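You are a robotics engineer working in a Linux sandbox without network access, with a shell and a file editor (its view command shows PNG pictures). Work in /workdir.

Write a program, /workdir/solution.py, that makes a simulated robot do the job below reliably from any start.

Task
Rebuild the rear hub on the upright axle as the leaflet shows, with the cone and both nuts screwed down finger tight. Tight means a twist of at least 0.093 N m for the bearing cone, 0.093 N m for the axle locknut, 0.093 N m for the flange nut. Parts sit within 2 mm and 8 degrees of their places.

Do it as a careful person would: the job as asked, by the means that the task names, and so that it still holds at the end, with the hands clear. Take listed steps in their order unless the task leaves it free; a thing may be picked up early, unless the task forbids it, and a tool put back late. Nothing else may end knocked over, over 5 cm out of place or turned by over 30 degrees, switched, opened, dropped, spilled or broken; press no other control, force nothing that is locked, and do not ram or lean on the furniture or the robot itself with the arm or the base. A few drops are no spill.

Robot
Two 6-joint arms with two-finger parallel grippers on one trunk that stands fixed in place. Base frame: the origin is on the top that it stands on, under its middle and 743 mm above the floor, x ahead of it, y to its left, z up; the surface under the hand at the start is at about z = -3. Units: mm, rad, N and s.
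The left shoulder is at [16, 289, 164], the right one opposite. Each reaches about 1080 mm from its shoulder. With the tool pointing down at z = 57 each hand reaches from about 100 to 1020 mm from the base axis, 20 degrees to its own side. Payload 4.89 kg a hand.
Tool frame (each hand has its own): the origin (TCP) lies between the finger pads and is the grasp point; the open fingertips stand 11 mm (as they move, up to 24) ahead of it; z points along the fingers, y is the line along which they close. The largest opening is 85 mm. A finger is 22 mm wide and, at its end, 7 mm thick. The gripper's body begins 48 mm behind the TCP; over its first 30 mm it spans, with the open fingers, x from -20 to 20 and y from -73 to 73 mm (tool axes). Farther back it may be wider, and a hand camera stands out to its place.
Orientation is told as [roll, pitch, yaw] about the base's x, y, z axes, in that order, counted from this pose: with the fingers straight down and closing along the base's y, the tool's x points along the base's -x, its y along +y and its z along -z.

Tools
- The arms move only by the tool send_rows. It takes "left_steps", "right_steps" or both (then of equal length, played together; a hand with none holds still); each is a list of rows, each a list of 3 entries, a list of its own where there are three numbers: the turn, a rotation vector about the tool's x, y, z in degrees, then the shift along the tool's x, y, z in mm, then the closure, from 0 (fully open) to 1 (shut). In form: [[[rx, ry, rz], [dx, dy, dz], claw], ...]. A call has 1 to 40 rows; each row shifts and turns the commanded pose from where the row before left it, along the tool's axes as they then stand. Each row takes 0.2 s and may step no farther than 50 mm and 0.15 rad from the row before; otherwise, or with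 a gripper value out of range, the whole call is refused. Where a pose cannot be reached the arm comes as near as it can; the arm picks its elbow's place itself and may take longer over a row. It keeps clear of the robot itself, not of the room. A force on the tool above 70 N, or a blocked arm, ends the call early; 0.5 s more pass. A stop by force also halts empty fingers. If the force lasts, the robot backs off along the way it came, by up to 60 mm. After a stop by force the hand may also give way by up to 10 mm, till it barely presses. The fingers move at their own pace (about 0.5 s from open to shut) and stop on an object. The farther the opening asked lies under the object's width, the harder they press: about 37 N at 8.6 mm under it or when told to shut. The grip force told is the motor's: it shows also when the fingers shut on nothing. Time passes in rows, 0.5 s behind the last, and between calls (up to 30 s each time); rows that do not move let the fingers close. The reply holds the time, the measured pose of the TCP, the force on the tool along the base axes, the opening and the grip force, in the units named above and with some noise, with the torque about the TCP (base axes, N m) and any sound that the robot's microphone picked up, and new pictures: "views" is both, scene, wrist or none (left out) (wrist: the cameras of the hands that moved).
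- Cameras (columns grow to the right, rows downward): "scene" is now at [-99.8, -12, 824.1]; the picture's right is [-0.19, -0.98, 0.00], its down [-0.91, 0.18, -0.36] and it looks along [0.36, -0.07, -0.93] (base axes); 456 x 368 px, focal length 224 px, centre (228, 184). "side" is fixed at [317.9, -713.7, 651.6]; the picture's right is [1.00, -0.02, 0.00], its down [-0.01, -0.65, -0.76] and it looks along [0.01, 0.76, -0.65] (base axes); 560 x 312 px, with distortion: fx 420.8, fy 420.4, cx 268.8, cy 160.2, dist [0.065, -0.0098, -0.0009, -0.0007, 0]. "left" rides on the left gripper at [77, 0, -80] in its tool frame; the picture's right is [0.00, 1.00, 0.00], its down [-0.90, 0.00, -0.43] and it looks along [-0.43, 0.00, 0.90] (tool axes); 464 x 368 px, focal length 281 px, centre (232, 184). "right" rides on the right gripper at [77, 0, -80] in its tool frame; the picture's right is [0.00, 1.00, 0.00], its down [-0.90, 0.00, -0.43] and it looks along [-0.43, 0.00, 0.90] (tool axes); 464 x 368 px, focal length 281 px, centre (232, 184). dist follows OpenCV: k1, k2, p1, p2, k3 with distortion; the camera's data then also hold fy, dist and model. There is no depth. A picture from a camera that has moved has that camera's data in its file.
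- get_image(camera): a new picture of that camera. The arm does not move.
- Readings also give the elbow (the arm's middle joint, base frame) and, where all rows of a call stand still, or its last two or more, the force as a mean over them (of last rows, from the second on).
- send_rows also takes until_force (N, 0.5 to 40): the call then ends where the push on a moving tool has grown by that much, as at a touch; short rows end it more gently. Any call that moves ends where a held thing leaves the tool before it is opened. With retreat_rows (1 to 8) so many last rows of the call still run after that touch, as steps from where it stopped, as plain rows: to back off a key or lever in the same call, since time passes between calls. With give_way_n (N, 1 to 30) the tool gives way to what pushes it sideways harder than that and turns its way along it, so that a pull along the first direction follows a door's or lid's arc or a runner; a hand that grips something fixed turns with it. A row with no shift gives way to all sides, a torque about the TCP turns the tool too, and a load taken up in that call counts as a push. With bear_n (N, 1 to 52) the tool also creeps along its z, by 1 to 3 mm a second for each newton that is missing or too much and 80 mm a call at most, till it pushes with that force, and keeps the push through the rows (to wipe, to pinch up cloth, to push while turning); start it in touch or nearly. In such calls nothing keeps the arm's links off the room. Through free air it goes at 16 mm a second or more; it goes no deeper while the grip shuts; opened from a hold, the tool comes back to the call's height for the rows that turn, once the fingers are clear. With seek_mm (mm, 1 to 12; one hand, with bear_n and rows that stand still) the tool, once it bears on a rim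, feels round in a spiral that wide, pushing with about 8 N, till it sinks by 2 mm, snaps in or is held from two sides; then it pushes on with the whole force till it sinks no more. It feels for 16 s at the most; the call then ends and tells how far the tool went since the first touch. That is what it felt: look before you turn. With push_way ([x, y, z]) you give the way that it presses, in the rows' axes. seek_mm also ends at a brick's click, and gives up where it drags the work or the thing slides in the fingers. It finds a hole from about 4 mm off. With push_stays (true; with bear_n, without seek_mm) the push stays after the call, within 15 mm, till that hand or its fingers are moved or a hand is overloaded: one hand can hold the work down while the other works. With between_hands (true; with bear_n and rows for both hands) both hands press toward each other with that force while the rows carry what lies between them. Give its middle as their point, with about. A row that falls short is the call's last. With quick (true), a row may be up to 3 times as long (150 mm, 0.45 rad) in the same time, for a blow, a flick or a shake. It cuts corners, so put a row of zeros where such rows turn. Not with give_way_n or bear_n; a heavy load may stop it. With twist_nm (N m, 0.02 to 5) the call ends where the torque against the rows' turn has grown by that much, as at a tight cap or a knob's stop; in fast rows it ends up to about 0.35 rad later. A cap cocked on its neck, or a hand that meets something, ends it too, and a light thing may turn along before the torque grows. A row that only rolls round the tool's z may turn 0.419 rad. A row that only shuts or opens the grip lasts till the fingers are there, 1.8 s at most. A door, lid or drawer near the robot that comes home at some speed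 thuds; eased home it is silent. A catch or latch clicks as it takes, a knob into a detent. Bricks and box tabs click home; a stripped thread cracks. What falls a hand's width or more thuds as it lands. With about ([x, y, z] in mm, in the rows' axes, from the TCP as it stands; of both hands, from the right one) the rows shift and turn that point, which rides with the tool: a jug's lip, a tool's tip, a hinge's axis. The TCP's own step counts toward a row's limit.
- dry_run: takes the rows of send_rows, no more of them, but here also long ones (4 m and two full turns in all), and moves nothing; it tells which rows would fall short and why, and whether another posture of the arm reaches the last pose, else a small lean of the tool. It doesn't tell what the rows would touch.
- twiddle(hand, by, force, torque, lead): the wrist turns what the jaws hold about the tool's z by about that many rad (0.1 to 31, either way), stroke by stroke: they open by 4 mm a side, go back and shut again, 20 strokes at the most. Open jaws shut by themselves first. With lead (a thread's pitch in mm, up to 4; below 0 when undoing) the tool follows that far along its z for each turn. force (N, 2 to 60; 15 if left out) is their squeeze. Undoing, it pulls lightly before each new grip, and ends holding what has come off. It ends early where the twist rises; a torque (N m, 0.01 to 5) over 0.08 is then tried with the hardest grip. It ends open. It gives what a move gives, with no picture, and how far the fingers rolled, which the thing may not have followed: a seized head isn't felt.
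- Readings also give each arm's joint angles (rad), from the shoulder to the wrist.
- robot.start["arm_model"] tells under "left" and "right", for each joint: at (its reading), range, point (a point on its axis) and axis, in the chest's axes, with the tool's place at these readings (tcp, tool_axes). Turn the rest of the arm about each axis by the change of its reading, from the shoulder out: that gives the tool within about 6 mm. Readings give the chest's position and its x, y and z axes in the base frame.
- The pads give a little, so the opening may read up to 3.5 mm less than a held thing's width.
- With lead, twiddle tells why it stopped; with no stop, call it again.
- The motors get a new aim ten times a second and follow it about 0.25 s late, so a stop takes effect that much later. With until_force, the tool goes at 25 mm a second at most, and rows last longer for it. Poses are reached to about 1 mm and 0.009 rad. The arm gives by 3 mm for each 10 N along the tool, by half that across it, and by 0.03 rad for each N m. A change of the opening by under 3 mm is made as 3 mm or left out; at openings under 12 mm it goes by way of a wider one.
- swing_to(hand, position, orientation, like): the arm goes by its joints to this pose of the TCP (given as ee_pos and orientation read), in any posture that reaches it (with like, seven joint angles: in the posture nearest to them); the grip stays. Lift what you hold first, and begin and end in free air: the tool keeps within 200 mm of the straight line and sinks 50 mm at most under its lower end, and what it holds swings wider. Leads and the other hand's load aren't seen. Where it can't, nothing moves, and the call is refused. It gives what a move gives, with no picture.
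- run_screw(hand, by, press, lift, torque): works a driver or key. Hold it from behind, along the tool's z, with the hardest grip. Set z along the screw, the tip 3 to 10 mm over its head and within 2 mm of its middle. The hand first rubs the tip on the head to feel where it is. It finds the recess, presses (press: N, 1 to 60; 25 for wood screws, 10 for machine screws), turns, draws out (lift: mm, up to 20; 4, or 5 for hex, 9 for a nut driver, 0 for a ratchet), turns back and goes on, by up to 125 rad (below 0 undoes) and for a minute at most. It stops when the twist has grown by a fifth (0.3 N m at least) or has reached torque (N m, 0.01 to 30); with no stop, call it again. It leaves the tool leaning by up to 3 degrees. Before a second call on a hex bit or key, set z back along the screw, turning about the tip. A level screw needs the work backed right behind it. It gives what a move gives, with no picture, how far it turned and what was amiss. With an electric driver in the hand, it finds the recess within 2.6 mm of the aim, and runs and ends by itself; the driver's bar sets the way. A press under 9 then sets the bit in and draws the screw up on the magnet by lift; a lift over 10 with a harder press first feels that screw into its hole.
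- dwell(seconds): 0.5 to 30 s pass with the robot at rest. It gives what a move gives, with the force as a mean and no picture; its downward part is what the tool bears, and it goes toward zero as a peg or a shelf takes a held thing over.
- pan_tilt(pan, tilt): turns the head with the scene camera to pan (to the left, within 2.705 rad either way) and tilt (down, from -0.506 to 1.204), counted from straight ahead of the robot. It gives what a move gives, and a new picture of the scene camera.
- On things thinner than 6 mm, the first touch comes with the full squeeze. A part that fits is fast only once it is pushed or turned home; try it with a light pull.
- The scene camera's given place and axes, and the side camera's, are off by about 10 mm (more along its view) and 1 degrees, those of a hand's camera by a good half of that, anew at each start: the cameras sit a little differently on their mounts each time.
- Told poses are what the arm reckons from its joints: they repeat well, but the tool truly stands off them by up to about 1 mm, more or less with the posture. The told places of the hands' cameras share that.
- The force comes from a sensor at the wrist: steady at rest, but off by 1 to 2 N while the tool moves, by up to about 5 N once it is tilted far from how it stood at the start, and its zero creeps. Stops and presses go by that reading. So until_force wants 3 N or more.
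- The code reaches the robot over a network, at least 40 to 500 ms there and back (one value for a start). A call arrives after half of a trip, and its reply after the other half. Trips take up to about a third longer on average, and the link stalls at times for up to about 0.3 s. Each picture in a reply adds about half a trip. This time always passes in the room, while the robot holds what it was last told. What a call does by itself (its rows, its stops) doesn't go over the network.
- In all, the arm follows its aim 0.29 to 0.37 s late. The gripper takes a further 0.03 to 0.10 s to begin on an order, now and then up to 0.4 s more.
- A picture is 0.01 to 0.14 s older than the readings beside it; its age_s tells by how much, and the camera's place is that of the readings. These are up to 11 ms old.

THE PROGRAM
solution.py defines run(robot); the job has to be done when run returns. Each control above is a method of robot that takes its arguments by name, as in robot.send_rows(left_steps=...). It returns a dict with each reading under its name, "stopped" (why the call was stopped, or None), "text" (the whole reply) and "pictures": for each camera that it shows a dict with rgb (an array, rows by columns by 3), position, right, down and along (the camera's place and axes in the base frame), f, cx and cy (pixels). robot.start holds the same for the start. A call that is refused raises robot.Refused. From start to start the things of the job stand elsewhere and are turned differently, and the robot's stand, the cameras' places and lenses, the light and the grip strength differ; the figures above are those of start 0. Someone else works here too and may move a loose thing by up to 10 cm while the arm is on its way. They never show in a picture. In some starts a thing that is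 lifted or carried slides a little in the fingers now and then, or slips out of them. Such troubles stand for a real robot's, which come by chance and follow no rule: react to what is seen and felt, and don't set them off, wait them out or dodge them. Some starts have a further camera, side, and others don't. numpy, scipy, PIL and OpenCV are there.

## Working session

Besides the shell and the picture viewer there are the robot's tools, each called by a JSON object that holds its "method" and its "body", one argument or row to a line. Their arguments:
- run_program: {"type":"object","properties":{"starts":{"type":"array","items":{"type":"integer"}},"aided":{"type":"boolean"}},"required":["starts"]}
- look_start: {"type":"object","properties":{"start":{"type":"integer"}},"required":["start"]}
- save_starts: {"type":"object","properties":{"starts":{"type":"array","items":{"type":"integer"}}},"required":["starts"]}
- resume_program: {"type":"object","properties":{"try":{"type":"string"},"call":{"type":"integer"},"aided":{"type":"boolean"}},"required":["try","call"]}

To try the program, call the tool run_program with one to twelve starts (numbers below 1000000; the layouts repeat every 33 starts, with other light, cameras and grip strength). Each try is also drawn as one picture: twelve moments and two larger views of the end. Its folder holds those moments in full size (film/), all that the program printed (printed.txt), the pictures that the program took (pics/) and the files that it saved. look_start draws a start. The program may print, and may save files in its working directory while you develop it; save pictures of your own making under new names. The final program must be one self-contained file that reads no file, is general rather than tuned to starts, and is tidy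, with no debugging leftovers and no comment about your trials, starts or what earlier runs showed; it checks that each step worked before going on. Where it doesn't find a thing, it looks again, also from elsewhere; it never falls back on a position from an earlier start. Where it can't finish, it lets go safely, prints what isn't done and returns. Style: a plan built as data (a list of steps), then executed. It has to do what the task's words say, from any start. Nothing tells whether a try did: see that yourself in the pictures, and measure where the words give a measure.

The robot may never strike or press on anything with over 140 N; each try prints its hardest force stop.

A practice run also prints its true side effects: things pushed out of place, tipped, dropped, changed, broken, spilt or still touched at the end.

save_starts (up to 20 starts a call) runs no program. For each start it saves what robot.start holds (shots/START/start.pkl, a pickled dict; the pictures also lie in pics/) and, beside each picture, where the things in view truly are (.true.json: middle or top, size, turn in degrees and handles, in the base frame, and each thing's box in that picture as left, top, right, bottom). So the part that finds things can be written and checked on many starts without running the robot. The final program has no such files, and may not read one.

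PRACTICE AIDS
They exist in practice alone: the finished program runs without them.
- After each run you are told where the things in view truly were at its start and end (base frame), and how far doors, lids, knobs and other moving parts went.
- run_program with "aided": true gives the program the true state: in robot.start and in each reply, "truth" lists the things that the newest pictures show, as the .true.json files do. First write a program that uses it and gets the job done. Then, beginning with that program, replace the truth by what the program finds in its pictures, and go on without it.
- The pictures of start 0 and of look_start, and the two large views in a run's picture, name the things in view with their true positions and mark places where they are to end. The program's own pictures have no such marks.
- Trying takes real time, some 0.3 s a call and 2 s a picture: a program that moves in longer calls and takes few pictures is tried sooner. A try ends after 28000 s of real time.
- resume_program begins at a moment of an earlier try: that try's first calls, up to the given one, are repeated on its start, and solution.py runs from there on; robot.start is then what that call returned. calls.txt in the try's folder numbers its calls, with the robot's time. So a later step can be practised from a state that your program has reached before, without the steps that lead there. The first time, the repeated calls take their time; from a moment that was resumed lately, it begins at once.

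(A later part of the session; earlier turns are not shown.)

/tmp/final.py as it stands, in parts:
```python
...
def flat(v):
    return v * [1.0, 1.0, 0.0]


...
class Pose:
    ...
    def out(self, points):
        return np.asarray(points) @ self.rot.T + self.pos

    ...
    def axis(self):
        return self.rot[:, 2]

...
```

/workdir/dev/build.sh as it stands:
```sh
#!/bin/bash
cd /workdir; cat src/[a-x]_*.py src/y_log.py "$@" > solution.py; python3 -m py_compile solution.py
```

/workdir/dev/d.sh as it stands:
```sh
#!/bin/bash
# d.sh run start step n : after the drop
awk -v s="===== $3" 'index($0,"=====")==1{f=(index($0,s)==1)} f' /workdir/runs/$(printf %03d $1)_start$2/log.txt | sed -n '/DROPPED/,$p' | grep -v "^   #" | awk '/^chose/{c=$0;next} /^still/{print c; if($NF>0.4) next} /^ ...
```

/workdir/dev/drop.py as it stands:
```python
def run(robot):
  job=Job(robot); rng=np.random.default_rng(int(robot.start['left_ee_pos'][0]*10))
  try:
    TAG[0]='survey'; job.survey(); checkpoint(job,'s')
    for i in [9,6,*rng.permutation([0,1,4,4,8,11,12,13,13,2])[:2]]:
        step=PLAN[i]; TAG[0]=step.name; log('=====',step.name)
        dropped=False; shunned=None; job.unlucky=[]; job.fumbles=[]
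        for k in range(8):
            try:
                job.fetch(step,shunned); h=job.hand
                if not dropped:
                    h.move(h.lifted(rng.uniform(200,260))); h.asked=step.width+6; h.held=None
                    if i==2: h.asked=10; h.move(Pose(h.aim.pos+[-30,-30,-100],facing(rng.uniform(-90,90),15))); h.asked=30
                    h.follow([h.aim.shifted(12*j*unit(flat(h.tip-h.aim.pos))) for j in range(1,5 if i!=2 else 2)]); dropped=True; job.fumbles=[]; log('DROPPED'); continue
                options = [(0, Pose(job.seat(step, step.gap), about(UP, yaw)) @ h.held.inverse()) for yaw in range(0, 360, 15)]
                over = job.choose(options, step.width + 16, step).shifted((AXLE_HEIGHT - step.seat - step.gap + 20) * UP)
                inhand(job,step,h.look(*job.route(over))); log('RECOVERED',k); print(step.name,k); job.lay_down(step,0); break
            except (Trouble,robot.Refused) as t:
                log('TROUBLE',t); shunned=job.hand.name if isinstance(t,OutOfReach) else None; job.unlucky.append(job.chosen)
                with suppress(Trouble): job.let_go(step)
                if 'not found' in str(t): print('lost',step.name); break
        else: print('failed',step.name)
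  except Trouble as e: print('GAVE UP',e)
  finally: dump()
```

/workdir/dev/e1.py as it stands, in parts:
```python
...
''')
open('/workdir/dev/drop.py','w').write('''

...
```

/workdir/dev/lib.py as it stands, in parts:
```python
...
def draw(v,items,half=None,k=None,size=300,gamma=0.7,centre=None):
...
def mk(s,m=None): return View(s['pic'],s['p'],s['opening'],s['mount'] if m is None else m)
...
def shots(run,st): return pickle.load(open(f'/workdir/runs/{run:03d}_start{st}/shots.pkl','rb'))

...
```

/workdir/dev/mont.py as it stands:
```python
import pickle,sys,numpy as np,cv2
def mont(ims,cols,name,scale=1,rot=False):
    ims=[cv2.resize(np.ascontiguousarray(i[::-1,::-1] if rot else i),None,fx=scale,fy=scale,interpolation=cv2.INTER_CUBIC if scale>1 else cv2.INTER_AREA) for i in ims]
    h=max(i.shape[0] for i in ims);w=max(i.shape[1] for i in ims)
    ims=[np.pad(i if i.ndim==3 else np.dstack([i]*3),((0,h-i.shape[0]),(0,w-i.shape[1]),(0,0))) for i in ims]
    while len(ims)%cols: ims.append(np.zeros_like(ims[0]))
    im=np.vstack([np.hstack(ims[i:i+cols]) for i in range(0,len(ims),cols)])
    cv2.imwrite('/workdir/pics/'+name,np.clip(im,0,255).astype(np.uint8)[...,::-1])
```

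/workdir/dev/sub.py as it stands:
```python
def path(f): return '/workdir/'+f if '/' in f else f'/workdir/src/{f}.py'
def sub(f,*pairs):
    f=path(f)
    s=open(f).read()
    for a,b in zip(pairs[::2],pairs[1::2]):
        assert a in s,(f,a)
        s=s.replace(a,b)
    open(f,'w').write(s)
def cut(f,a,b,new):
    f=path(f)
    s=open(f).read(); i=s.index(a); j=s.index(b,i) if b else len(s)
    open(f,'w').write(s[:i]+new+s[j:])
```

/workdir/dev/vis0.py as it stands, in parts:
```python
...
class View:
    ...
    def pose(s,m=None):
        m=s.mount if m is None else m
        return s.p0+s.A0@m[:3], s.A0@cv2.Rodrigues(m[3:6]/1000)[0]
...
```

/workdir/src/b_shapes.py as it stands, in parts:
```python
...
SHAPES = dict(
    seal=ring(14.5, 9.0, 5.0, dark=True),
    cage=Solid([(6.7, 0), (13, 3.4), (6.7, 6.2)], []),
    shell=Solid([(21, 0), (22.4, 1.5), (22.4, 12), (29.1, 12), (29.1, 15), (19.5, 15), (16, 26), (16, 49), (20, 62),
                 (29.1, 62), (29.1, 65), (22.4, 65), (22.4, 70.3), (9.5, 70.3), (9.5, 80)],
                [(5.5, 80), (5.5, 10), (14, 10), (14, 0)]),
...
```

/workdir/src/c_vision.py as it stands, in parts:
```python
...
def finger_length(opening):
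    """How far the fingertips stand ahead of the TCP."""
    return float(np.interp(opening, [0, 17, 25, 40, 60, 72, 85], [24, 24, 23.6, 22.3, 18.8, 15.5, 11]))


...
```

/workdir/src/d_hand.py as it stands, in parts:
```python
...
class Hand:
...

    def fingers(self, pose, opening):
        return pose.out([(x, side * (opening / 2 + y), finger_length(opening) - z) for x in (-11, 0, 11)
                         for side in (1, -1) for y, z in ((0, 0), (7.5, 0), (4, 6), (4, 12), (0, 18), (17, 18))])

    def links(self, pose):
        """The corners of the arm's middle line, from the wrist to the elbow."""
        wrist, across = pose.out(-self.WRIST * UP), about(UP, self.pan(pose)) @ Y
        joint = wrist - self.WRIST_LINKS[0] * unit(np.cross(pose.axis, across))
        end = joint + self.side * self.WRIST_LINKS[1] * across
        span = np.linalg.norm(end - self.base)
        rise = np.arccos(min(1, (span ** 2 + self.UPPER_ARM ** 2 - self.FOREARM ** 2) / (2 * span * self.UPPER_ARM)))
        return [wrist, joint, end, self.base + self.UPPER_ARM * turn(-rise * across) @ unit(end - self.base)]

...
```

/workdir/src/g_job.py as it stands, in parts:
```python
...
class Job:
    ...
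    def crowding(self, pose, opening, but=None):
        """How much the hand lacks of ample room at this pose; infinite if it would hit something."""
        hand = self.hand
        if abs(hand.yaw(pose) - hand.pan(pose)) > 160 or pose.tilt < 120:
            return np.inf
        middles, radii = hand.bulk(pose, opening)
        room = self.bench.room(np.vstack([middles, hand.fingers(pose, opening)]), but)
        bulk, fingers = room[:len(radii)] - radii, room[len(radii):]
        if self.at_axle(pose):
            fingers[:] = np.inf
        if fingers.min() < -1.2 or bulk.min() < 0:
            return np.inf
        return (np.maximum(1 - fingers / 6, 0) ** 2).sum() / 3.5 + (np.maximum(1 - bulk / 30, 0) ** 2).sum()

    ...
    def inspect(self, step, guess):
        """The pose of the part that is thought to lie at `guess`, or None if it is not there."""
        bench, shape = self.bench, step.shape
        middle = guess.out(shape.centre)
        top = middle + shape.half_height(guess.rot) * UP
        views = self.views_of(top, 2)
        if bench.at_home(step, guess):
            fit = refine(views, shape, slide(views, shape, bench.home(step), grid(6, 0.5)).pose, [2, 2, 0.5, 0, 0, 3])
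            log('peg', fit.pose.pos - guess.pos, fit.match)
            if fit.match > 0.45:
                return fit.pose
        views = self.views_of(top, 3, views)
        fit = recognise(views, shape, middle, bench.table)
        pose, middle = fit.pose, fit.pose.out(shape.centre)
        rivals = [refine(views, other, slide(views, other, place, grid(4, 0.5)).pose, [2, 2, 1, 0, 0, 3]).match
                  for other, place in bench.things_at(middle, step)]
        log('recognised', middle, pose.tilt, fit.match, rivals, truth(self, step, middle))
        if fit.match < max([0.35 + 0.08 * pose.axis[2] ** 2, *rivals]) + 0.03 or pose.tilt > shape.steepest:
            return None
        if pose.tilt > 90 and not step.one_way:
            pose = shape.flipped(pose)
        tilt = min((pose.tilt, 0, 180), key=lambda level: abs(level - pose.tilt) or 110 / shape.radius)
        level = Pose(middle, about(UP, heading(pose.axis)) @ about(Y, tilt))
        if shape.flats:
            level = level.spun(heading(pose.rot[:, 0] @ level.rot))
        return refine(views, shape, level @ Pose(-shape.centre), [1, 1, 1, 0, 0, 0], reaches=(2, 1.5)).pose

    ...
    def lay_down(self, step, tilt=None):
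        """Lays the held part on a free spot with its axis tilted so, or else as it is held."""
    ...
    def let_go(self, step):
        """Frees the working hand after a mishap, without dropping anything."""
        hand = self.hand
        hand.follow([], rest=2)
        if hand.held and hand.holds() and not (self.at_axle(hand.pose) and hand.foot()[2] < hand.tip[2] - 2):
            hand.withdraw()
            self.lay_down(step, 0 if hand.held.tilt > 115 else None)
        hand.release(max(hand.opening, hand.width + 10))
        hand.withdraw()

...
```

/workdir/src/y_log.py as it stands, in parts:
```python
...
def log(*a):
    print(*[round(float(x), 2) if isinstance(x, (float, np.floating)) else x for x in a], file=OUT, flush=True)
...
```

{"method": "run_program", "body": {
  "starts": [155,156,157,158,159,160],
  "aided": true
}}

```text
start 155: the program ran to its end; ended at 1277 s after 491 calls; force stops 0; side effects: none; picture: runs/038_start155/film.png
truly, at the start (base frame, mm): hub shell middle [391.0, 215.0, 40.0], turned -102.0 degrees; freehub body middle [145.0, 127.0, 9.0], turned 108.0 degrees; wide shim middle [301.0, 244.0, 9.0], turned -102.0 degrees; ball cage middle [285.0, 174.0, 11.0], turned -102.0 degrees; dust seal middle [271.0, 110.0, 11.0], turned -102.0 degrees; ball cage middle [319.0, -191.0, 11.0], turned -102.0 degrees; dust seal middle [290.0, -324.0, 11.0], turned -102.0 degrees; axle spacer middle [260.0, -179.0, 12.0], turned -102.0 degrees; thin washer middle [246.0, -245.0, 9.0], turned -102.0 degrees; thin washer middle [231.0, -312.0, 9.0], turned -102.0 degrees; serrated washer middle [187.0, -232.0, 9.0], turned -102.0 degrees; axle locknut middle [201.0, -166.0, 11.0], turned -102.0 degrees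; flange nut middle [173.0, -299.0, 14.0], turned -102.0 degrees; hub leaflet middle [518.0, -112.0, 124.0], turned -98.0 degrees; club jersey middle [293.0, -542.0, 26.0], its own corners (two of the hem, then the upper outer ends) [[215.0, -520.0, -7.0], [293.0, -518.0, -8.0], [288.0, -641.0, -8.0], [249.0, -458.0, -6.0]], the middle of its top edge [372.0, -613.0, -7.0], 17% lying open; shell board middle [335.0, 165.0, 1.0], turned -102.0 degrees
truly, at the end (base frame, mm): hub shell middle [381.0, -119.0, 31.0], turned -134.0 degrees; freehub body middle [145.0, 127.0, 9.0], turned 108.0 degrees; wide shim middle [301.0, 244.0, 9.0], turned -102.0 degrees; ball cage middle [285.0, 174.0, 11.0], turned -102.0 degrees; dust seal middle [271.0, 110.0, 11.0], turned -102.0 degrees; ball cage middle [319.0, -191.0, 11.0], turned -102.0 degrees; dust seal middle [290.0, -324.0, 11.0], turned -102.0 degrees; axle spacer middle [260.0, -179.0, 12.0], turned -102.0 degrees; thin washer middle [171.0, -61.0, -8.0], turned 2.0 degrees; thin washer middle [231.0, -312.0, 9.0], turned -102.0 degrees; serrated washer middle [187.0, -232.0, 9.0], turned -102.0 degrees; bearing cone middle [157.0, -429.0, 0.0], turned -165.0 degrees; axle locknut middle [170.0, -91.0, -6.0], turned 120.0 degrees; flange nut middle [173.0, -299.0, 14.0], turned -102.0 degrees; axle stand middle [285.0, -39.0, 92.0], turned -102.0 degrees; nut board middle [246.0, -245.0, 1.0], turned -102.0 degrees
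first thin washer 1
lost bearing cone
hub shell 1
axle locknut 1

start 156: the program ran to its end; ended at 1422 s after 474 calls; force stops 0; side effects: none; picture: runs/038_start156/film.png
truly, at the start (base frame, mm): hub shell middle [341.0, 253.0, 48.0], turned 148.0 degrees; freehub body middle [453.0, 219.0, 17.0], turned 51.0 degrees; wide shim middle [262.0, 261.0, 17.0], turned -86.0 degrees; ball cage middle [267.0, 189.0, 19.0], turned -86.0 degrees; dust seal middle [272.0, 123.0, 19.0], turned -86.0 degrees; ball cage middle [400.0, -148.0, 19.0], turned -83.0 degrees; dust seal middle [416.0, -283.0, 19.0], turned -83.0 degrees; axle spacer middle [340.0, -155.0, 20.0], turned -83.0 degrees; thin washer middle [348.0, -223.0, 17.0], turned -83.0 degrees; thin washer middle [357.0, -290.0, 17.0], turned -83.0 degrees; serrated washer middle [289.0, -230.0, 17.0], turned -83.0 degrees; bearing cone middle [221.0, -170.0, 8.0], turned 88.0 degrees; axle locknut middle [281.0, -162.0, 19.0], turned -83.0 degrees; flange nut middle [297.0, -297.0, 22.0], turned -83.0 degrees; club jersey middle [476.0, -496.0, 34.0], its own corners (two of the hem, then the upper outer ends) [[395.0, -497.0, 1.0], [470.0, -473.0, 0.0], [499.0, -593.0, 0.0], [410.0, -427.0, 2.0]], the middle of its top edge [571.0, -542.0, 1.0], 17% lying open; hub leaflet middle [584.0, -40.0, 132.0], turned -88.0 degrees
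truly, at the end (base frame, mm): 
first thin washer 1
bearing cone 1
bearing cone 4
serrated washer 1
axle locknut 1

start 157: the program ran to its end; ended at 2823 s after 969 calls; force stops 0; side effects: none; picture: runs/038_start157/film.png
truly, at the start (base frame, mm): hub shell middle [306.0, 251.0, 46.0], turned 61.0 degrees; freehub body middle [420.0, 290.0, 15.0], turned -143.0 degrees; wide shim middle [235.0, 251.0, 15.0], turned -87.0 degrees; ball cage middle [238.0, 179.0, 17.0], turned -87.0 degrees; dust seal middle [242.0, 113.0, 17.0], turned -87.0 degrees; ball cage middle [321.0, -168.0, 17.0], turned -87.0 degrees; dust seal middle [329.0, -304.0, 17.0], turned -87.0 degrees; axle spacer middle [261.0, -172.0, 18.0], turned -87.0 degrees; thin washer middle [265.0, -240.0, 15.0], turned -87.0 degrees; thin washer middle [269.0, -308.0, 15.0], turned -87.0 degrees; serrated washer middle [205.0, -243.0, 15.0], turned -87.0 degrees; bearing cone middle [387.0, 26.0, 6.0], turned 99.0 degrees; axle locknut middle [201.0, -175.0, 17.0], turned -87.0 degrees; flange nut middle [209.0, -311.0, 20.0], turned -87.0 degrees; hub leaflet middle [554.0, 24.0, 130.0], turned -88.0 degrees; club jersey middle [431.0, -510.0, 32.0], its own corners (two of the hem, then the upper outer ends) [[351.0, -509.0, -1.0], [426.0, -487.0, -2.0], [453.0, -607.0, -2.0], [368.0, -440.0, 0.0]], the middle of its top edge [526.0, -558.0, -1.0], 17% lying open
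truly, at the end (base frame, mm): hub shell middle [409.0, 0.0, 37.0], turned -50.0 degrees; freehub body middle [420.0, 290.0, 15.0], turned -143.0 degrees; wide shim middle [241.0, 242.0, 15.0], turned -100.0 degrees; ball cage middle [238.0, 179.0, 17.0], turned -92.0 degrees; dust seal middle [242.0, 113.0, 17.0], turned -87.0 degrees; ball cage middle [316.0, -167.0, 17.0], turned -85.0 degrees; dust seal middle [326.0, -302.0, 17.0], turned -85.0 degrees; axle spacer middle [250.0, -183.0, 14.0], turned -13.0 degrees; thin washer middle [169.0, 69.0, -2.0], turned -80.0 degrees; thin washer middle [267.0, -307.0, 15.0], turned -85.0 degrees; serrated washer middle [201.0, -244.0, 15.0], turned -87.0 degrees; bearing cone middle [171.0, -29.0, 6.0], turned -90.0 degrees; axle locknut middle [196.0, -177.0, 17.0], turned -85.0 degrees; flange nut middle [-23.0, -119.0, 6.0], turned 124.0 degrees; hub leaflet middle [554.0, 24.0, 130.0], turned -88.0 degrees; axle stand middle [294.0, -26.0, 98.0], turned -87.0 degrees
first thin washer 5
first thin washer 7
failed first thin washer
bearing cone 1
lost flange nut
hub shell 6

start 158: the program ran to its end; ended at 1922 s after 724 calls; force stops 0; side effects: none; picture: runs/038_start158/film.png
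truly, at the start (base frame, mm): hub shell middle [336.0, 159.0, 46.0], turned -94.0 degrees; freehub body middle [138.0, 26.0, 15.0], turned -100.0 degrees; wide shim middle [242.0, 176.0, 15.0], turned -94.0 degrees; ball cage middle [237.0, 104.0, 17.0], turned -94.0 degrees; dust seal middle [233.0, 38.0, 16.0], turned -94.0 degrees; ball cage middle [327.0, -247.0, 17.0], turned -95.0 degrees; dust seal middle [315.0, -383.0, 16.0], turned -95.0 degrees; axle spacer middle [268.0, -242.0, 18.0], turned -95.0 degrees; thin washer middle [262.0, -309.0, 15.0], turned -95.0 degrees; thin washer middle [255.0, -377.0, 15.0], turned -95.0 degrees; serrated washer middle [202.0, -304.0, 15.0], turned -95.0 degrees; bearing cone middle [354.0, -21.0, 6.0], turned 170.0 degrees; axle locknut middle [208.0, -236.0, 17.0], turned -95.0 degrees; hub leaflet middle [503.0, -140.0, 130.0], turned -89.0 degrees; club jersey middle [347.0, -603.0, 32.0], its own corners (two of the hem, then the upper outer ends) [[267.0, -593.0, -1.0], [344.0, -580.0, -2.0], [357.0, -703.0, -2.0], [292.0, -526.0, 0.0]], the middle of its top edge [436.0, -662.0, -2.0], 17% lying open; shell board middle [287.0, 102.0, 7.0], turned -94.0 degrees
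truly, at the end (base frame, mm): hub shell middle [336.0, 159.0, 46.0], turned -94.0 degrees; freehub body middle [138.0, 26.0, 15.0], turned -100.0 degrees; wide shim middle [242.0, 176.0, 15.0], turned -94.0 degrees; ball cage middle [171.0, -60.0, 0.0], turned 71.0 degrees; dust seal middle [233.0, 37.0, 16.0], turned -91.0 degrees; ball cage middle [327.0, -247.0, 17.0], turned -95.0 degrees; dust seal middle [315.0, -383.0, 16.0], turned -95.0 degrees; axle spacer middle [314.0, -300.0, 14.0], turned 125.0 degrees; thin washer middle [139.0, -120.0, -2.0], turned -90.0 degrees; thin washer middle [255.0, -377.0, 15.0], turned -95.0 degrees; serrated washer middle [202.0, -304.0, 15.0], turned -95.0 degrees; bearing cone middle [241.0, 62.0, 15.0], turned -146.0 degrees; axle locknut middle [208.0, -236.0, 17.0], turned -95.0 degrees; flange nut middle [196.0, -372.0, 19.0], turned -95.0 degrees; axle stand middle [268.0, -107.0, 98.0], turned -94.0 degrees; shell board middle [287.0, 102.0, 7.0], turned -94.0 degrees
first thin washer 1
bearing cone 3
failed bearing cone
failed axle spacer
lower ball cage 2

start 159: the program ran to its end; ended at 1502 s after 573 calls; force stops 0; side effects: none; picture: runs/038_start159/film.png
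truly, at the start (base frame, mm): hub shell middle [383.0, 208.0, 41.0], turned 69.0 degrees; freehub body middle [116.0, 88.0, 10.0], turned 51.0 degrees; wide shim middle [286.0, 225.0, 10.0], turned -103.0 degrees; dust seal middle [256.0, 91.0, 11.0], turned -103.0 degrees; ball cage middle [299.0, -206.0, 12.0], turned -108.0 degrees; dust seal middle [257.0, -336.0, 11.0], turned -108.0 degrees; axle spacer middle [242.0, -188.0, 13.0], turned -108.0 degrees; thin washer middle [221.0, -253.0, 10.0], turned -108.0 degrees; thin washer middle [200.0, -318.0, 10.0], turned -108.0 degrees; serrated washer middle [164.0, -234.0, 10.0], turned -108.0 degrees; bearing cone middle [320.0, -312.0, 1.0], turned 59.0 degrees; axle locknut middle [185.0, -170.0, 12.0], turned -108.0 degrees; flange nut middle [143.0, -299.0, 14.0], turned -108.0 degrees; hub leaflet middle [483.0, -63.0, 124.0], turned -102.0 degrees; shell board middle [320.0, 146.0, 2.0], turned -103.0 degrees; axle stand middle [269.0, -58.0, 92.0], turned -103.0 degrees
truly, at the end (base frame, mm): hub shell middle [383.0, 208.0, 41.0], turned 69.0 degrees; freehub body middle [116.0, 88.0, 10.0], turned 51.0 degrees; wide shim middle [286.0, 225.0, 10.0], turned -103.0 degrees; ball cage middle [271.0, 155.0, 12.0], turned -103.0 degrees; dust seal middle [256.0, 91.0, 11.0], turned -103.0 degrees; ball cage middle [296.0, -206.0, 12.0], turned -107.0 degrees; dust seal middle [255.0, -336.0, 11.0], turned -107.0 degrees; axle spacer middle [239.0, -188.0, 13.0], turned -107.0 degrees; thin washer middle [170.0, -30.0, -7.0], turned -28.0 degrees; thin washer middle [198.0, -318.0, 10.0], turned -107.0 degrees; serrated washer middle [170.0, 150.0, -7.0], turned -174.0 degrees; bearing cone middle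 [314.0, 147.0, 10.0], turned 149.0 degrees; axle locknut middle [141.0, -89.0, -5.0], turned -85.0 degrees; flange nut middle [170.0, 0.0, -3.0], turned -40.0 degrees; shell board middle [320.0, 146.0, 2.0], turned -103.0 degrees; axle stand middle [269.0, -58.0, 92.0], turned -103.0 degrees
first thin washer 4
bearing cone 4
bearing cone 5
bearing cone 6
flange nut 1
serrated washer 1

start 160: the program ran to its end; ended at 2898 s after 1074 calls; force stops 0; side effects: none; picture: runs/038_start160/film.png
truly, at the start (base frame, mm): hub shell middle [365.0, 212.0, 40.0], turned -102.0 degrees; freehub body middle [138.0, -82.0, 9.0], turned 58.0 degrees; wide shim middle [274.0, 241.0, 9.0], turned -102.0 degrees; ball cage middle [260.0, 171.0, 11.0], turned -102.0 degrees; dust seal middle [246.0, 106.0, 10.0], turned -102.0 degrees; ball cage middle [280.0, -190.0, 11.0], turned -96.0 degrees; dust seal middle [267.0, -326.0, 10.0], turned -96.0 degrees; axle spacer middle [220.0, -185.0, 12.0], turned -96.0 degrees; thin washer middle [214.0, -252.0, 9.0], turned -96.0 degrees; thin washer middle [207.0, -320.0, 9.0], turned -96.0 degrees; serrated washer middle [154.0, -247.0, 9.0], turned -96.0 degrees; bearing cone middle [132.0, -238.0, 9.0], turned 139.0 degrees; axle locknut middle [160.0, -179.0, 11.0], turned -96.0 degrees; flange nut middle [147.0, -314.0, 13.0], turned -96.0 degrees; hub leaflet middle [486.0, -50.0, 123.0], turned -100.0 degrees; club jersey middle [274.0, -545.0, 26.0], its own corners (two of the hem, then the upper outer ends) [[196.0, -524.0, -8.0], [274.0, -522.0, -8.0], [270.0, -645.0, -8.0], [230.0, -461.0, -6.0]], the middle of its top edge [354.0, -615.0, -8.0], 17% lying open
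truly, at the end (base frame, mm): hub shell middle [363.0, 165.0, 37.0], turned -111.0 degrees; freehub body middle [138.0, -82.0, 9.0], turned 58.0 degrees; wide shim middle [274.0, 243.0, 9.0], turned -101.0 degrees; ball cage middle [260.0, 173.0, 11.0], turned -101.0 degrees; dust seal middle [247.0, 108.0, 10.0], turned -101.0 degrees; ball cage middle [281.0, -192.0, 11.0], turned -94.0 degrees; dust seal middle [271.0, -328.0, 10.0], turned -94.0 degrees; axle spacer middle [273.0, -13.0, 17.0], turned -145.0 degrees; thin washer middle [170.0, 29.0, -8.0], turned 161.0 degrees; thin washer middle [211.0, -323.0, 9.0], turned -94.0 degrees; serrated washer middle [156.0, -251.0, 9.0], turned -94.0 degrees; bearing cone middle [140.0, 59.0, 0.0], turned 128.0 degrees; axle locknut middle [161.0, -183.0, 11.0], turned -94.0 degrees; flange nut middle [151.0, -319.0, 13.0], turned -94.0 degrees; shell board middle [309.0, 165.0, 1.0], turned -101.0 degrees; hub leaflet middle [486.0, -50.0, 123.0], turned -100.0 degrees
first thin washer 2
bearing cone 1
lost hub shell
axle spacer 1
failed axle spacer
```

```bash
cd /workdir; f() { dev/d.sh "$@" | grep -v "^chose\|^board\|^touched" ; }; echo 157; f 38 157 "first thin" 70 | awk '/^grasped/{printf "g%s/%s ",$2,$3; next}{print}' | head -24; echo 158 cone; f 38 158 "bearing" 40 | head -22; echo 158 spacer; f 38 158 "axle spacer" 40 | head -18
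```

```text
157
DROPPED
recognised [ 266.33 -239.97   15.61] 3.02 0.37 [0.41131126369801785] TRUE off [ 1.7 45.  -8.6] tilt 0
guess [ 268.   -196.72    8.04] 0.0 1.06 TRUE off [ 0.   1.7 -1. ] tilt 0
recognised [ 267.89 -195.8     6.86] 9.52 0.6 [] TRUE off [0.1 0.8 0.1] tilt 0
g12.9/0.4 g10.9/0.1 none [inf]
TROUBLE the fingers came down on something
recognised [ 264.66 -192.38    7.5 ] 3.19 0.6 [] TRUE off [ 0.3  0.4 -0.5] tilt 0
TROUBLE the fingers came down on something
recognised [ 265.62 -192.27    6.37] 11.86 0.58 [] TRUE off [-0.6  0.3  0.6] tilt 0
TROUBLE the fingers came down on something
recognised [ 265.1  -192.22    7.48] 5.65 0.57 [] TRUE off [-0.1  0.2 -0.5] tilt 0
g12.9/0.1 g13.3/0.0 none [inf]
none [inf]
g16.7/17.1 recognised [170.4  -89.54  -0.85] 8.92 0.63 [] TRUE off [ 0.6 -0.5 -1.1] tilt 0
g16.7/18.3 TROUBLE the left hand did not get to its place: stopped in row 1 (left hand): the held thing left the tool; th
recognised [171.36 -92.4   -1.11] 8.7 0.59 [] TRUE off [ 0.6 -0.6 -0.9] tilt 0
g16.7/16.6 inhand 73 TRUE off [ 0.1 -0.1 -1.2] tilt 2 0
RECOVERED 5
TROUBLE the left hand did not get to its place: stopped in row 18 (left hand): the held thing left the tool; t
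recognised [167.78 -84.97  -1.19] 4.74 0.6 [] 
g12.9/0.9 still there [0.74 0.69 0.  ] 0.09
TROUBLE it has moved
recognised [169.07 -78.56  15.84] 11.23 0.22 [] 
guess [178.72 -70.    -0.96] 0.0 1.14 
158 cone
DROPPED
recognised [352.21 -15.96   9.14] 127.31 0.25 [] TRUE off [ -10.2 -113.    -3.1] tilt 99
guess [ 342.   -129.98    5.72] 0.0 0.74 TRUE off [0.  1.  0.3] tilt 99
recognised [ 342.6  -129.15    6.42] 98.2 0.49 [] TRUE off [-0.6  0.2 -0.4] tilt 99
none [inf inf inf inf inf inf inf inf inf inf]
TROUBLE the left hand cannot get there
recognised [ 342.42 -129.71    6.19] 97.82 0.48 [] TRUE off [-0.4  0.7 -0.2] tilt 99
none [inf inf inf inf inf inf inf inf inf inf]
TROUBLE the right hand cannot get there
recognised [ 342.75 -129.24    6.36] 97.84 0.49 [] TRUE off [-0.8  0.2 -0.4] tilt 99
none [inf inf inf inf inf inf inf inf inf inf]
grasped 17.5 20.5
recognised [170.06 -58.87   6.18] 97.02 0.46 [] TRUE off [-0.1  0.9 -0.2] tilt 97
grasped 18.8 21.3
inhand 68 TRUE off [-0.3  0.1  0.7] tilt 3 0
RECOVERED 3
none [inf inf inf inf inf inf inf inf inf inf]
TROUBLE the left hand cannot get there
none [inf inf inf inf inf inf inf inf inf inf]
recognised [176.22 -57.58  27.71] 53.29 0.11 [] TRUE off [-75.2 243.6 639.3] tilt 58
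guess [ 139.85 -116.47   11.11] 18.0 0.51 TRUE off [-38.8 302.5 656.9] tilt 58
recognised [ 137.6 -120.4    4.9] 18.36 0.26 [0.40871235121082733] TRUE off [-36.6 306.4 663.1] tilt 58
158 spacer
DROPPED
recognised [ 268.19 -241.84   11.27] 1.4 0.44 [0.37760175511810334] TRUE off [ 45.8 -58.2   2.7] tilt 90
guess [ 310.25 -299.5     3.34] 18.0 0.69 TRUE off [ 3.8 -0.5 10.7] tilt 90
recognised [ 314.15 -299.81   13.89] 89.5 0.54 [] TRUE off [-0.1 -0.2  0.1] tilt 90
none [inf inf inf inf inf inf inf inf inf inf]
TROUBLE the left hand cannot get there
recognised [ 313.48 -299.85   14.11] 90.92 0.53 [] TRUE off [ 0.5 -0.2 -0.1] tilt 90
TROUBLE the fingers came down on something
recognised [ 314.1  -299.99   14.5 ] 89.93 0.52 [] TRUE off [-0.1 -0.  -0.5] tilt 90
TROUBLE the fingers came down on something
recognised [ 314.23 -299.78   14.54] 88.3 0.5 [] TRUE off [-0.2 -0.2 -0.5] tilt 90
none [inf inf inf inf inf inf inf inf inf inf]
TROUBLE the left hand cannot get there
recognised [ 313.82 -299.89   14.41] 89.69 0.51 [] TRUE off [ 0.2 -0.1 -0.4] tilt 90
TROUBLE the fingers came down on something
recognised [ 314.3  -299.61   14.58] 93.12 0.59 [] TRUE off [-0.3 -0.4 -0.6] tilt 90
TROUBLE the fingers came down on something
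recognised [ 314.21 -299.72   14.28] 90.29 0.51 [] TRUE off [-0.2 -0.3 -0.3] tilt 90
```

```bash
cd /workdir && awk -v s="===== axle spacer" 'index($0,"=====")==1{f=(index($0,s)==1)} f' runs/038_start158/log.txt | grep -B6 "came down" | cut -c1-120 | head -16; echo; awk -v s="===== first thin" 'index($0,"=====")==1{f=(index($0,s)==1)} f' runs/038_start157/log.txt | grep -B6 "came down" | cut -c1-120 | head -24; cd dev; cat > e11.py <<'EOF'
from lib import *
ims=[]
for st,tag,c,sh in ((158,'axle spacer',[314,-300,14],'spacer'),(157,'first thin washer',[265,-192,7],'washer')):
    c=np.array(c,float)
    S=[s for s in shots(38,st) if s['tag']==tag and np.linalg.norm(flat(s['p']-c))<30 and s['p'][2]<100]
    sel=[s for s in S if s['opening']>80][3:5]+[s for s in S if s['opening']<80][(0 if st==158 else 2):][:2]
    for s in sel: ims.append(draw(mk(s),[(SHAPES[sh],Pose(c+[900,0,0]))],half=70,centre=c))
cv2.imwrite('/tmp/a.png',np.vstack([np.hstack(ims[i:i+4]) for i in (0,4)])[...,::-1])
EOF
python3 e11.py
```

```text
   # 590 dry True [ 317.91 -296.74   34.56] 34.91
chose 34.91 31.08 9.0 11.03 11.03
   # 591 r 1523.9 [ 318.1 -296.1   58.4] F [-0.1 -0.2 -0.1] Tz 0.03 o 27.1 0.1
still there [-0.38  0.36  0.  ] 0.52
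   # 592 r 1526.7 [ 318.6 -296.2   40.8] F [0.6 0.  0.5] Tz 0.03 o 27.1 0.2 stopped in row 7 (right hand): the force on 
touched 6.24 [0.6 0.  0.5]
TROUBLE the fingers came down on something
--
   # 607 dry True [ 308.9  -303.78   32.34] 36.69
chose 36.69 20.0 -0.45 2.04 2.04
   # 608 l 1578.0 [ 309.  -304.2   57.8] F [-1.6  0.1  0.7] Tz -0.03 o 28.1 0.1
still there [-0.41 -0.24  0.  ] 0.57
   # 609 l 1580.8 [ 308.9 -304.5   41.6] F [-2.8 -0.2  2.5] Tz -0.06 o 28.1 0.0 stopped in row 8 (left hand): the force 
touched 9.26 [-2.8 -0.2  2.5]
TROUBLE the fingers came down on something
--

chose -84.63 10.0 0 1.04 1.04
   # 120 l 337.3 [ 264.7 -187.8   44. ] F [0.1 0.1 0. ] Tz -0.01 o 28.9 0.2
still there [-0.12  0.31  0.  ] 0.52
   # 121 l 338.6 [ 264.5 -188.3   43.3] F [-0.1  0.4  1.2] Tz 0.01 o 29.2 0.2 stopped in row 3 (left hand): the force on
   # 122 l 339.9 [ 264.4 -188.3   44.4] F [-0.7  0.4  2.7] Tz 0.0 o 21.1 0.1
touched 11.99 [-0.7  0.4  2.7]
TROUBLE the fingers came down on something
--
   # 135 l 378.2 [ 264.7 -193.8   45.1] F [0.  1.  0.1] Tz -0.03 o 28.9 0.1
   # 136 l 379.2 [ 264.7 -193.8   45.1] F [0.  1.  0.1] Tz -0.02 o 28.9 0.1
still there [0.02 0.2  0.  ] 0.52
   # 137 l 380.6 [ 264.8 -194.3   41.4] F [0.1 0.7 1.5] Tz -0.01 o 28.9 0.6 stopped in row 3 (left hand): the force on t
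   # 138 l 382.0 [ 264.8 -194.4   41.7] F [0.  0.3 1.8] Tz -0.03 o 20.7 0.1
touched 8.64 [0.  0.3 1.8]
TROUBLE the fingers came down on something
--
   # 151 l 416.9 [ 262.4 -195.4  237.9] F [ 0.2  0.5 -0.7] Tz 0.01 o 29.2 0.0
   # 152 l 422.3 [ 261.6 -196.3   46.5] F [-0.3  0.5  8.1] Tz 0.02 o 29.2 1.1
still there [ 0.06 -0.14  0.  ] 0.54
   # 153 l 423.6 [ 261.7 -196.4   46.8] F [-0.2  0.3  3.2] Tz 0.01 o 29.2 0.3 stopped in row 3 (left hand): the force on
   # 154 l 424.9 [ 261.1 -195.6   46.2] F [0.4 0.2 0.3] Tz -0.01 o 21.1 0.0
touched 13.89 [0.4 0.2 0.3]
TROUBLE the fingers came down on something
```

View /tmp/a.png

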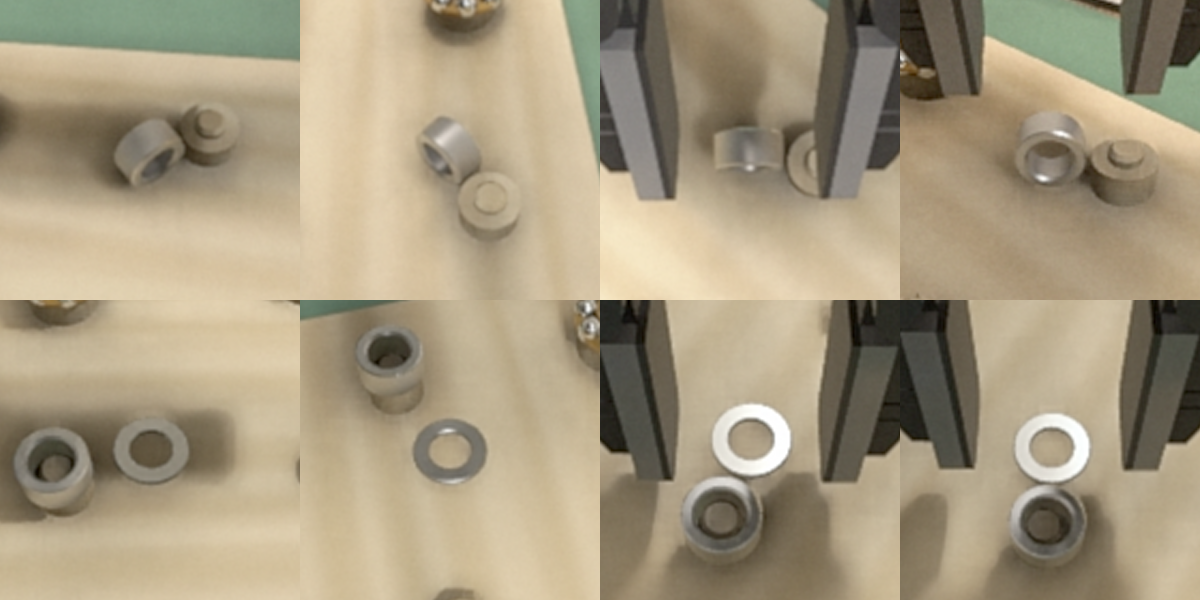

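```bash
cd /workdir && f() { dev/d.sh "$@" | grep -v "^chose\|^board" ; }; echo 160; f 38 160 "hub shell" 12; echo 157; f 38 157 "hub shell" 50 | head -36; echo 159; f 38 159 "bearing" 50 | head -22; echo 156; f 38 156 "bearing" 50 | head -16
```

```text
160
DROPPED
recognised [356.42 216.75  22.19] 80.26 0.15 [] TRUE off [  6.6 -57.8  14.8] tilt 144
guess [351.39 166.61  31.07] 180.0 0.54 TRUE off [11.6 -7.6  5.9] tilt 144
recognised [362.28 158.14  37.46] 144.22 0.41 [] TRUE off [ 0.7  0.9 -0.5] tilt 144
guess [374.61 209.54  37.17] 90.0 0.38 TRUE off [-11.6 -50.5  -0.2] tilt 144
recognised [366.92 203.55  45.12] 68.56 0.13 [] TRUE off [ -3.9 -44.5  -8.1] tilt 144
guess [ 167.21 -202.63   24.67] 90.0 0.32 TRUE off [195.8 361.6  12.3] tilt 144
recognised [ 156.03 -200.32   24.91] 71.27 0.18 [] TRUE off [207.  359.3  12.1] tilt 144
guess [ 276.15 -293.7    20.17] 90.0 0.31 TRUE off [ 86.8 452.7  16.8] tilt 144
recognised [ 279.64 -303.63   48.61] 125.11 0.12 [] TRUE off [ 83.4 462.6 -11.6] tilt 144

157
DROPPED
recognised [305.79 248.3   36.7 ] 55.25 0.15 [] TRUE off [ 23.2 -26.3  -0.7] tilt 90
guess [329.55 222.91  36.24] 90.0 0.62 TRUE off [-0.5 -0.9 -0.2] tilt 90
recognised [329.55 222.36  37.27] 90.01 0.49 [] TRUE off [-0.5 -0.4 -1.3] tilt 90
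grasped 36.0 26.4
TROUBLE the right hand did not get to its place: stopped in row 5 (right hand): the held thing left the tool; 
recognised [327.72 206.87  31.67] 107.66 0.18 [] TRUE off [-47.7 -32.9   3.3] tilt 90
guess [280.   172.91  36.24] 90.0 0.64 TRUE off [ 0.   1.1 -1.2] tilt 90
recognised [280.3  174.39  36.7 ] 90.09 0.5 [] TRUE off [-0.3 -0.4 -1.7] tilt 90
grasped 36.4 26.4
recognised [173.86 119.21  38.26] 0.23 0.64 [] TRUE off [ 0.1 -0.2 -1.3] tilt 0
grasped 18.7 35.0
TROUBLE the right hand did not get to its place: stopped in row 7 (right hand): the held thing left the tool; 
recognised [171.66 129.03  31.85] 109.44 0.12 [] TRUE off [-68.7 -96.   -4.9] tilt 90
guess [104.    31.24  27.24] 90.0 0.55 TRUE off [-1.   1.8 -0.2] tilt 90
recognised [104.14  33.03  28.21] 89.29 0.44 [] TRUE off [-1.1 -0.  -1.2] tilt 90
none [inf inf inf inf inf inf]
TROUBLE the right hand cannot get there
recognised [103.66  33.46  27.3 ] 90.0 0.45 [] TRUE off [-0.7 -0.5 -0.3] tilt 90
none [inf inf inf inf inf inf]
TROUBLE the left hand cannot get there
recognised [103.94  33.06  27.8 ] 89.47 0.46 [] TRUE off [-0.9 -0.1 -0.8] tilt 90
grasped 36.7 34.1
recognised [139.18  59.96  27.01] 89.83 0.53 [] 
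grasped 36.0 25.3
recognised [142.54  60.99  38.73] 2.44 0.69 [] TRUE off [-0.5  0.  -0.7] tilt 2
still there [-0.28  0.85  0.  ] 0.39
grasped 18.7 35.5
TROUBLE the right hand did not get to its place: stopped in row 5 (right hand): the held thing left the tool; 
recognised [140.15  60.3   37.85] 0.08 0.65 [] TRUE off [-0.2  0.7 -0.8] tilt 0
grasped 18.4 35.3
inhand 289 TRUE off [-0.7  0.3  0. ] tilt 0 0
RECOVERED 6

159
DROPPED
recognised [ 311.42 -304.56   23.01] 72.15 0.18 [] TRUE off [223.6 -80.4 -22. ] tilt 99
guess [ 524.69 -378.02   18.07] 90.0 0.81 TRUE off [ 10.3  -7.  -17.1] tilt 99
recognised [ 532.08 -385.04    0.8 ] 67.83 0.42 [] TRUE off [2.9 0.  0.2] tilt 99
TROUBLE the right hand did not get to its place: stopped in row 6 (right hand): the arm was blocked (hand on s
recognised [ 533.99 -385.43    1.55] 98.13 0.6 [] TRUE off [ 1.   0.4 -0.5] tilt 99
grasped 19.3 24.6
recognised [140.34 -89.91   1.19] 97.45 0.53 [] TRUE off [-0.3 -0.1 -0.2] tilt 97
none [inf inf inf inf inf inf inf inf inf inf]
TROUBLE the left hand cannot get there
recognised [140.05 -90.56   0.9 ] 95.85 0.61 [] TRUE off [-0.1  0.6  0.1] tilt 97
grasped 17.3 18.6
inhand 98 TRUE off [-0.1  0.9 -0.2] tilt 1 0
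RECOVERED 4
none [inf inf inf inf inf inf inf inf inf inf]
TROUBLE the right hand cannot get there
none [inf inf inf inf inf inf inf inf inf inf]
recognised [135.66 -87.61  18.85] 121.91 0.13 [] TRUE off [-30.7 -98.4 648.2] tilt 50
guess [ 238.69 -191.37    4.27] 180.0 0.69 TRUE off [-124.7  149.4   -3.3] tilt 99
recognised [ 239.75 -187.5     8.79] 174.76 0.45 [0.659300087282492, 0.24109258953049537] TRUE off [-125.8  14
guess [113.35 -43.33  -0.23] 0.0 0.67 TRUE off [0.7 1.3 1.2] tilt 99
recognised [113.92 -42.15   1.54] 98.27 0.57 [] TRUE off [ 0.1  0.2 -0.5] tilt 99
156
DROPPED
recognised [ 223.87 -165.91   31.04] 125.45 0.21 [] TRUE off [ -7.9  15.9 -23. ] tilt 99
guess [ 215.35 -142.      9.62] 18.0 0.75 TRUE off [ 0.7 -8.  -1.6] tilt 99
recognised [ 216.68 -149.38    8.55] 96.68 0.54 [] TRUE off [-0.7 -0.6 -0.6] tilt 99
grasped 17.2 18.0
inhand 50 TRUE off [ 0.4 -0.8  0.2] tilt 0 0
RECOVERED 1
none [inf inf inf inf inf inf inf inf inf inf]
TROUBLE the left hand cannot get there
none [inf inf inf inf inf inf inf inf inf inf]
recognised [ 222.32 -146.51   29.17] 126.78 0.22 [] TRUE off [-116.3  331.5  636.8] tilt 57
guess [171.01 -91.66  11.18] 0.0 0.57 TRUE off [-65.  276.7 654.8] tilt 57
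recognised [172.09 -85.32  23.97] 114.58 0.12 [0.0962005521462161] TRUE off [-66.1 270.3 642. ] tilt 57
guess [272.99 118.29  29.62] 18.0 0.51 TRUE off [-167.    66.7  636.4] tilt 57
recognised [276.47 122.49  14.13] 23.16 0.38 [0.6812077174617647, 0.3516762357496045] TRUE off [-170.5   62.5 
guess [ 296.67 -287.31   17.02] 0.0 0.49 TRUE off [-190.7  472.3  649. ] tilt 52
```

```bash
cd /workdir && python3 - <<'EOF'
import glob,re,collections,numpy as np
D=collections.defaultdict(lambda:([],[]))
for f in glob.glob('runs/03[278]_*/log.txt')+glob.glob('runs/030_*/log.txt'):
    for l in open(f):
        if l.startswith('====='): s=l.split()[-1] if 'serrated' not in l and 'flange' not in l else l.split()[1]
        m=re.match(r'recognised \[(.*?)\] (\S+) (\S+) \[(.*?)\] TRUE off \[(.*?)\] tilt (\S+)',l)
        if m:
            off=np.linalg.norm(np.array(m[5].split(),float)); tilt=float(m[2]); mt=float(m[3]); riv=max([0]+[float(x) for x in m[4].split(',') if x])
            if mt<riv+0.03: continue
            dt=min(abs(tilt-float(m[6])),abs(180-tilt-float(m[6])))
            adj=round(mt-0.08*np.cos(np.radians(tilt))**2,2)
            if off<3.5 and dt<15: D[s][0].append(adj)
            elif off>12: D[s][1].append(adj)
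for s,(t,f) in D.items(): print(s,len(t),np.sort(t)[:7],'|',len(f),np.sort(f)[::-1][:7])
EOF
```

```text
flange 5 [0.37 0.48 0.52 0.61 0.63] | 14 [0.33 0.32 0.3  0.29 0.29 0.29 0.27]
body 17 [0.42 0.49 0.49 0.5  0.51 0.52 0.53] | 1 [0.15]
shell 50 [0.36 0.37 0.44 0.45 0.46 0.46 0.46] | 21 [0.17 0.17 0.16 0.16 0.15 0.14 0.14]
cone 48 [0.41 0.42 0.42 0.43 0.45 0.46 0.46] | 135 [0.45 0.4  0.36 0.35 0.33 0.32 0.32]
spacer 11 [0.48 0.5  0.51 0.51 0.52 0.53 0.53] | 15 [0.5  0.49 0.49 0.43 0.37 0.36 0.35]
cage 4 [0.42 0.42 0.43 0.53] | 2 [0.35 0.26]
washer 32 [0.48 0.49 0.49 0.49 0.5  0.5  0.5 ] | 37 [0.53 0.51 0.46 0.45 0.44 0.43 0.43]
locknut 2 [0.63 0.7 ] | 1 [0.21]
shim 2 [0.61 0.66] | 2 [0.29 0.26]
serrated 9 [0.6  0.6  0.62 0.62 0.63 0.65 0.66] | 2 [0.28 0.26]
seal 1 [0.57] | 1 [0.33]
```

```bash
cd /workdir && python3 - <<'EOF'
import sys; sys.path.insert(0,'/workdir/dev')
from sub import *
cut('d_hand',"    def fingers(self","    def links",'''    def fingers(self, pose, opening):
        """Points on the fingers, and on the way that their tips go as they shut."""
        section = ((-5, 0), (0, 0), (7.5, 0), (4, 6), (4, 12), (0, 18), (17, 18))
        return pose.out([(x, side * (opening / 2 + y), finger_length(opening) - z)
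                         for x, side, (y, z) in product((-11, -4, 4, 11), (1, -1), section)])

''')
sub('g_job',"** 2).sum() / 3.5 +","** 2).sum() / 5.5 +",
"0 if hand.held.tilt > 115 else None","0 if hand.held.tilt > 140 else None",
'''        if fit.match < max([0.35 + 0.08 * pose.axis[2] ** 2, *rivals]) + 0.03 or pose.tilt > shape.steepest:
''','''        # Small shapes, and those seen end on, match other things more easily.
        chance = np.interp(shape.size, (8.5, 10, 30), (0.39, 0.35, 0.24)) + 0.08 * pose.axis[2] ** 2
        if fit.match < max([chance, *rivals]) + 0.03 or pose.tilt > shape.steepest:
''')
sub('dev/drop.py',"job.lay_down(step,0); break","job.let_go(step); break")
EOF
dev/build.sh
```

```text
(no output)
```

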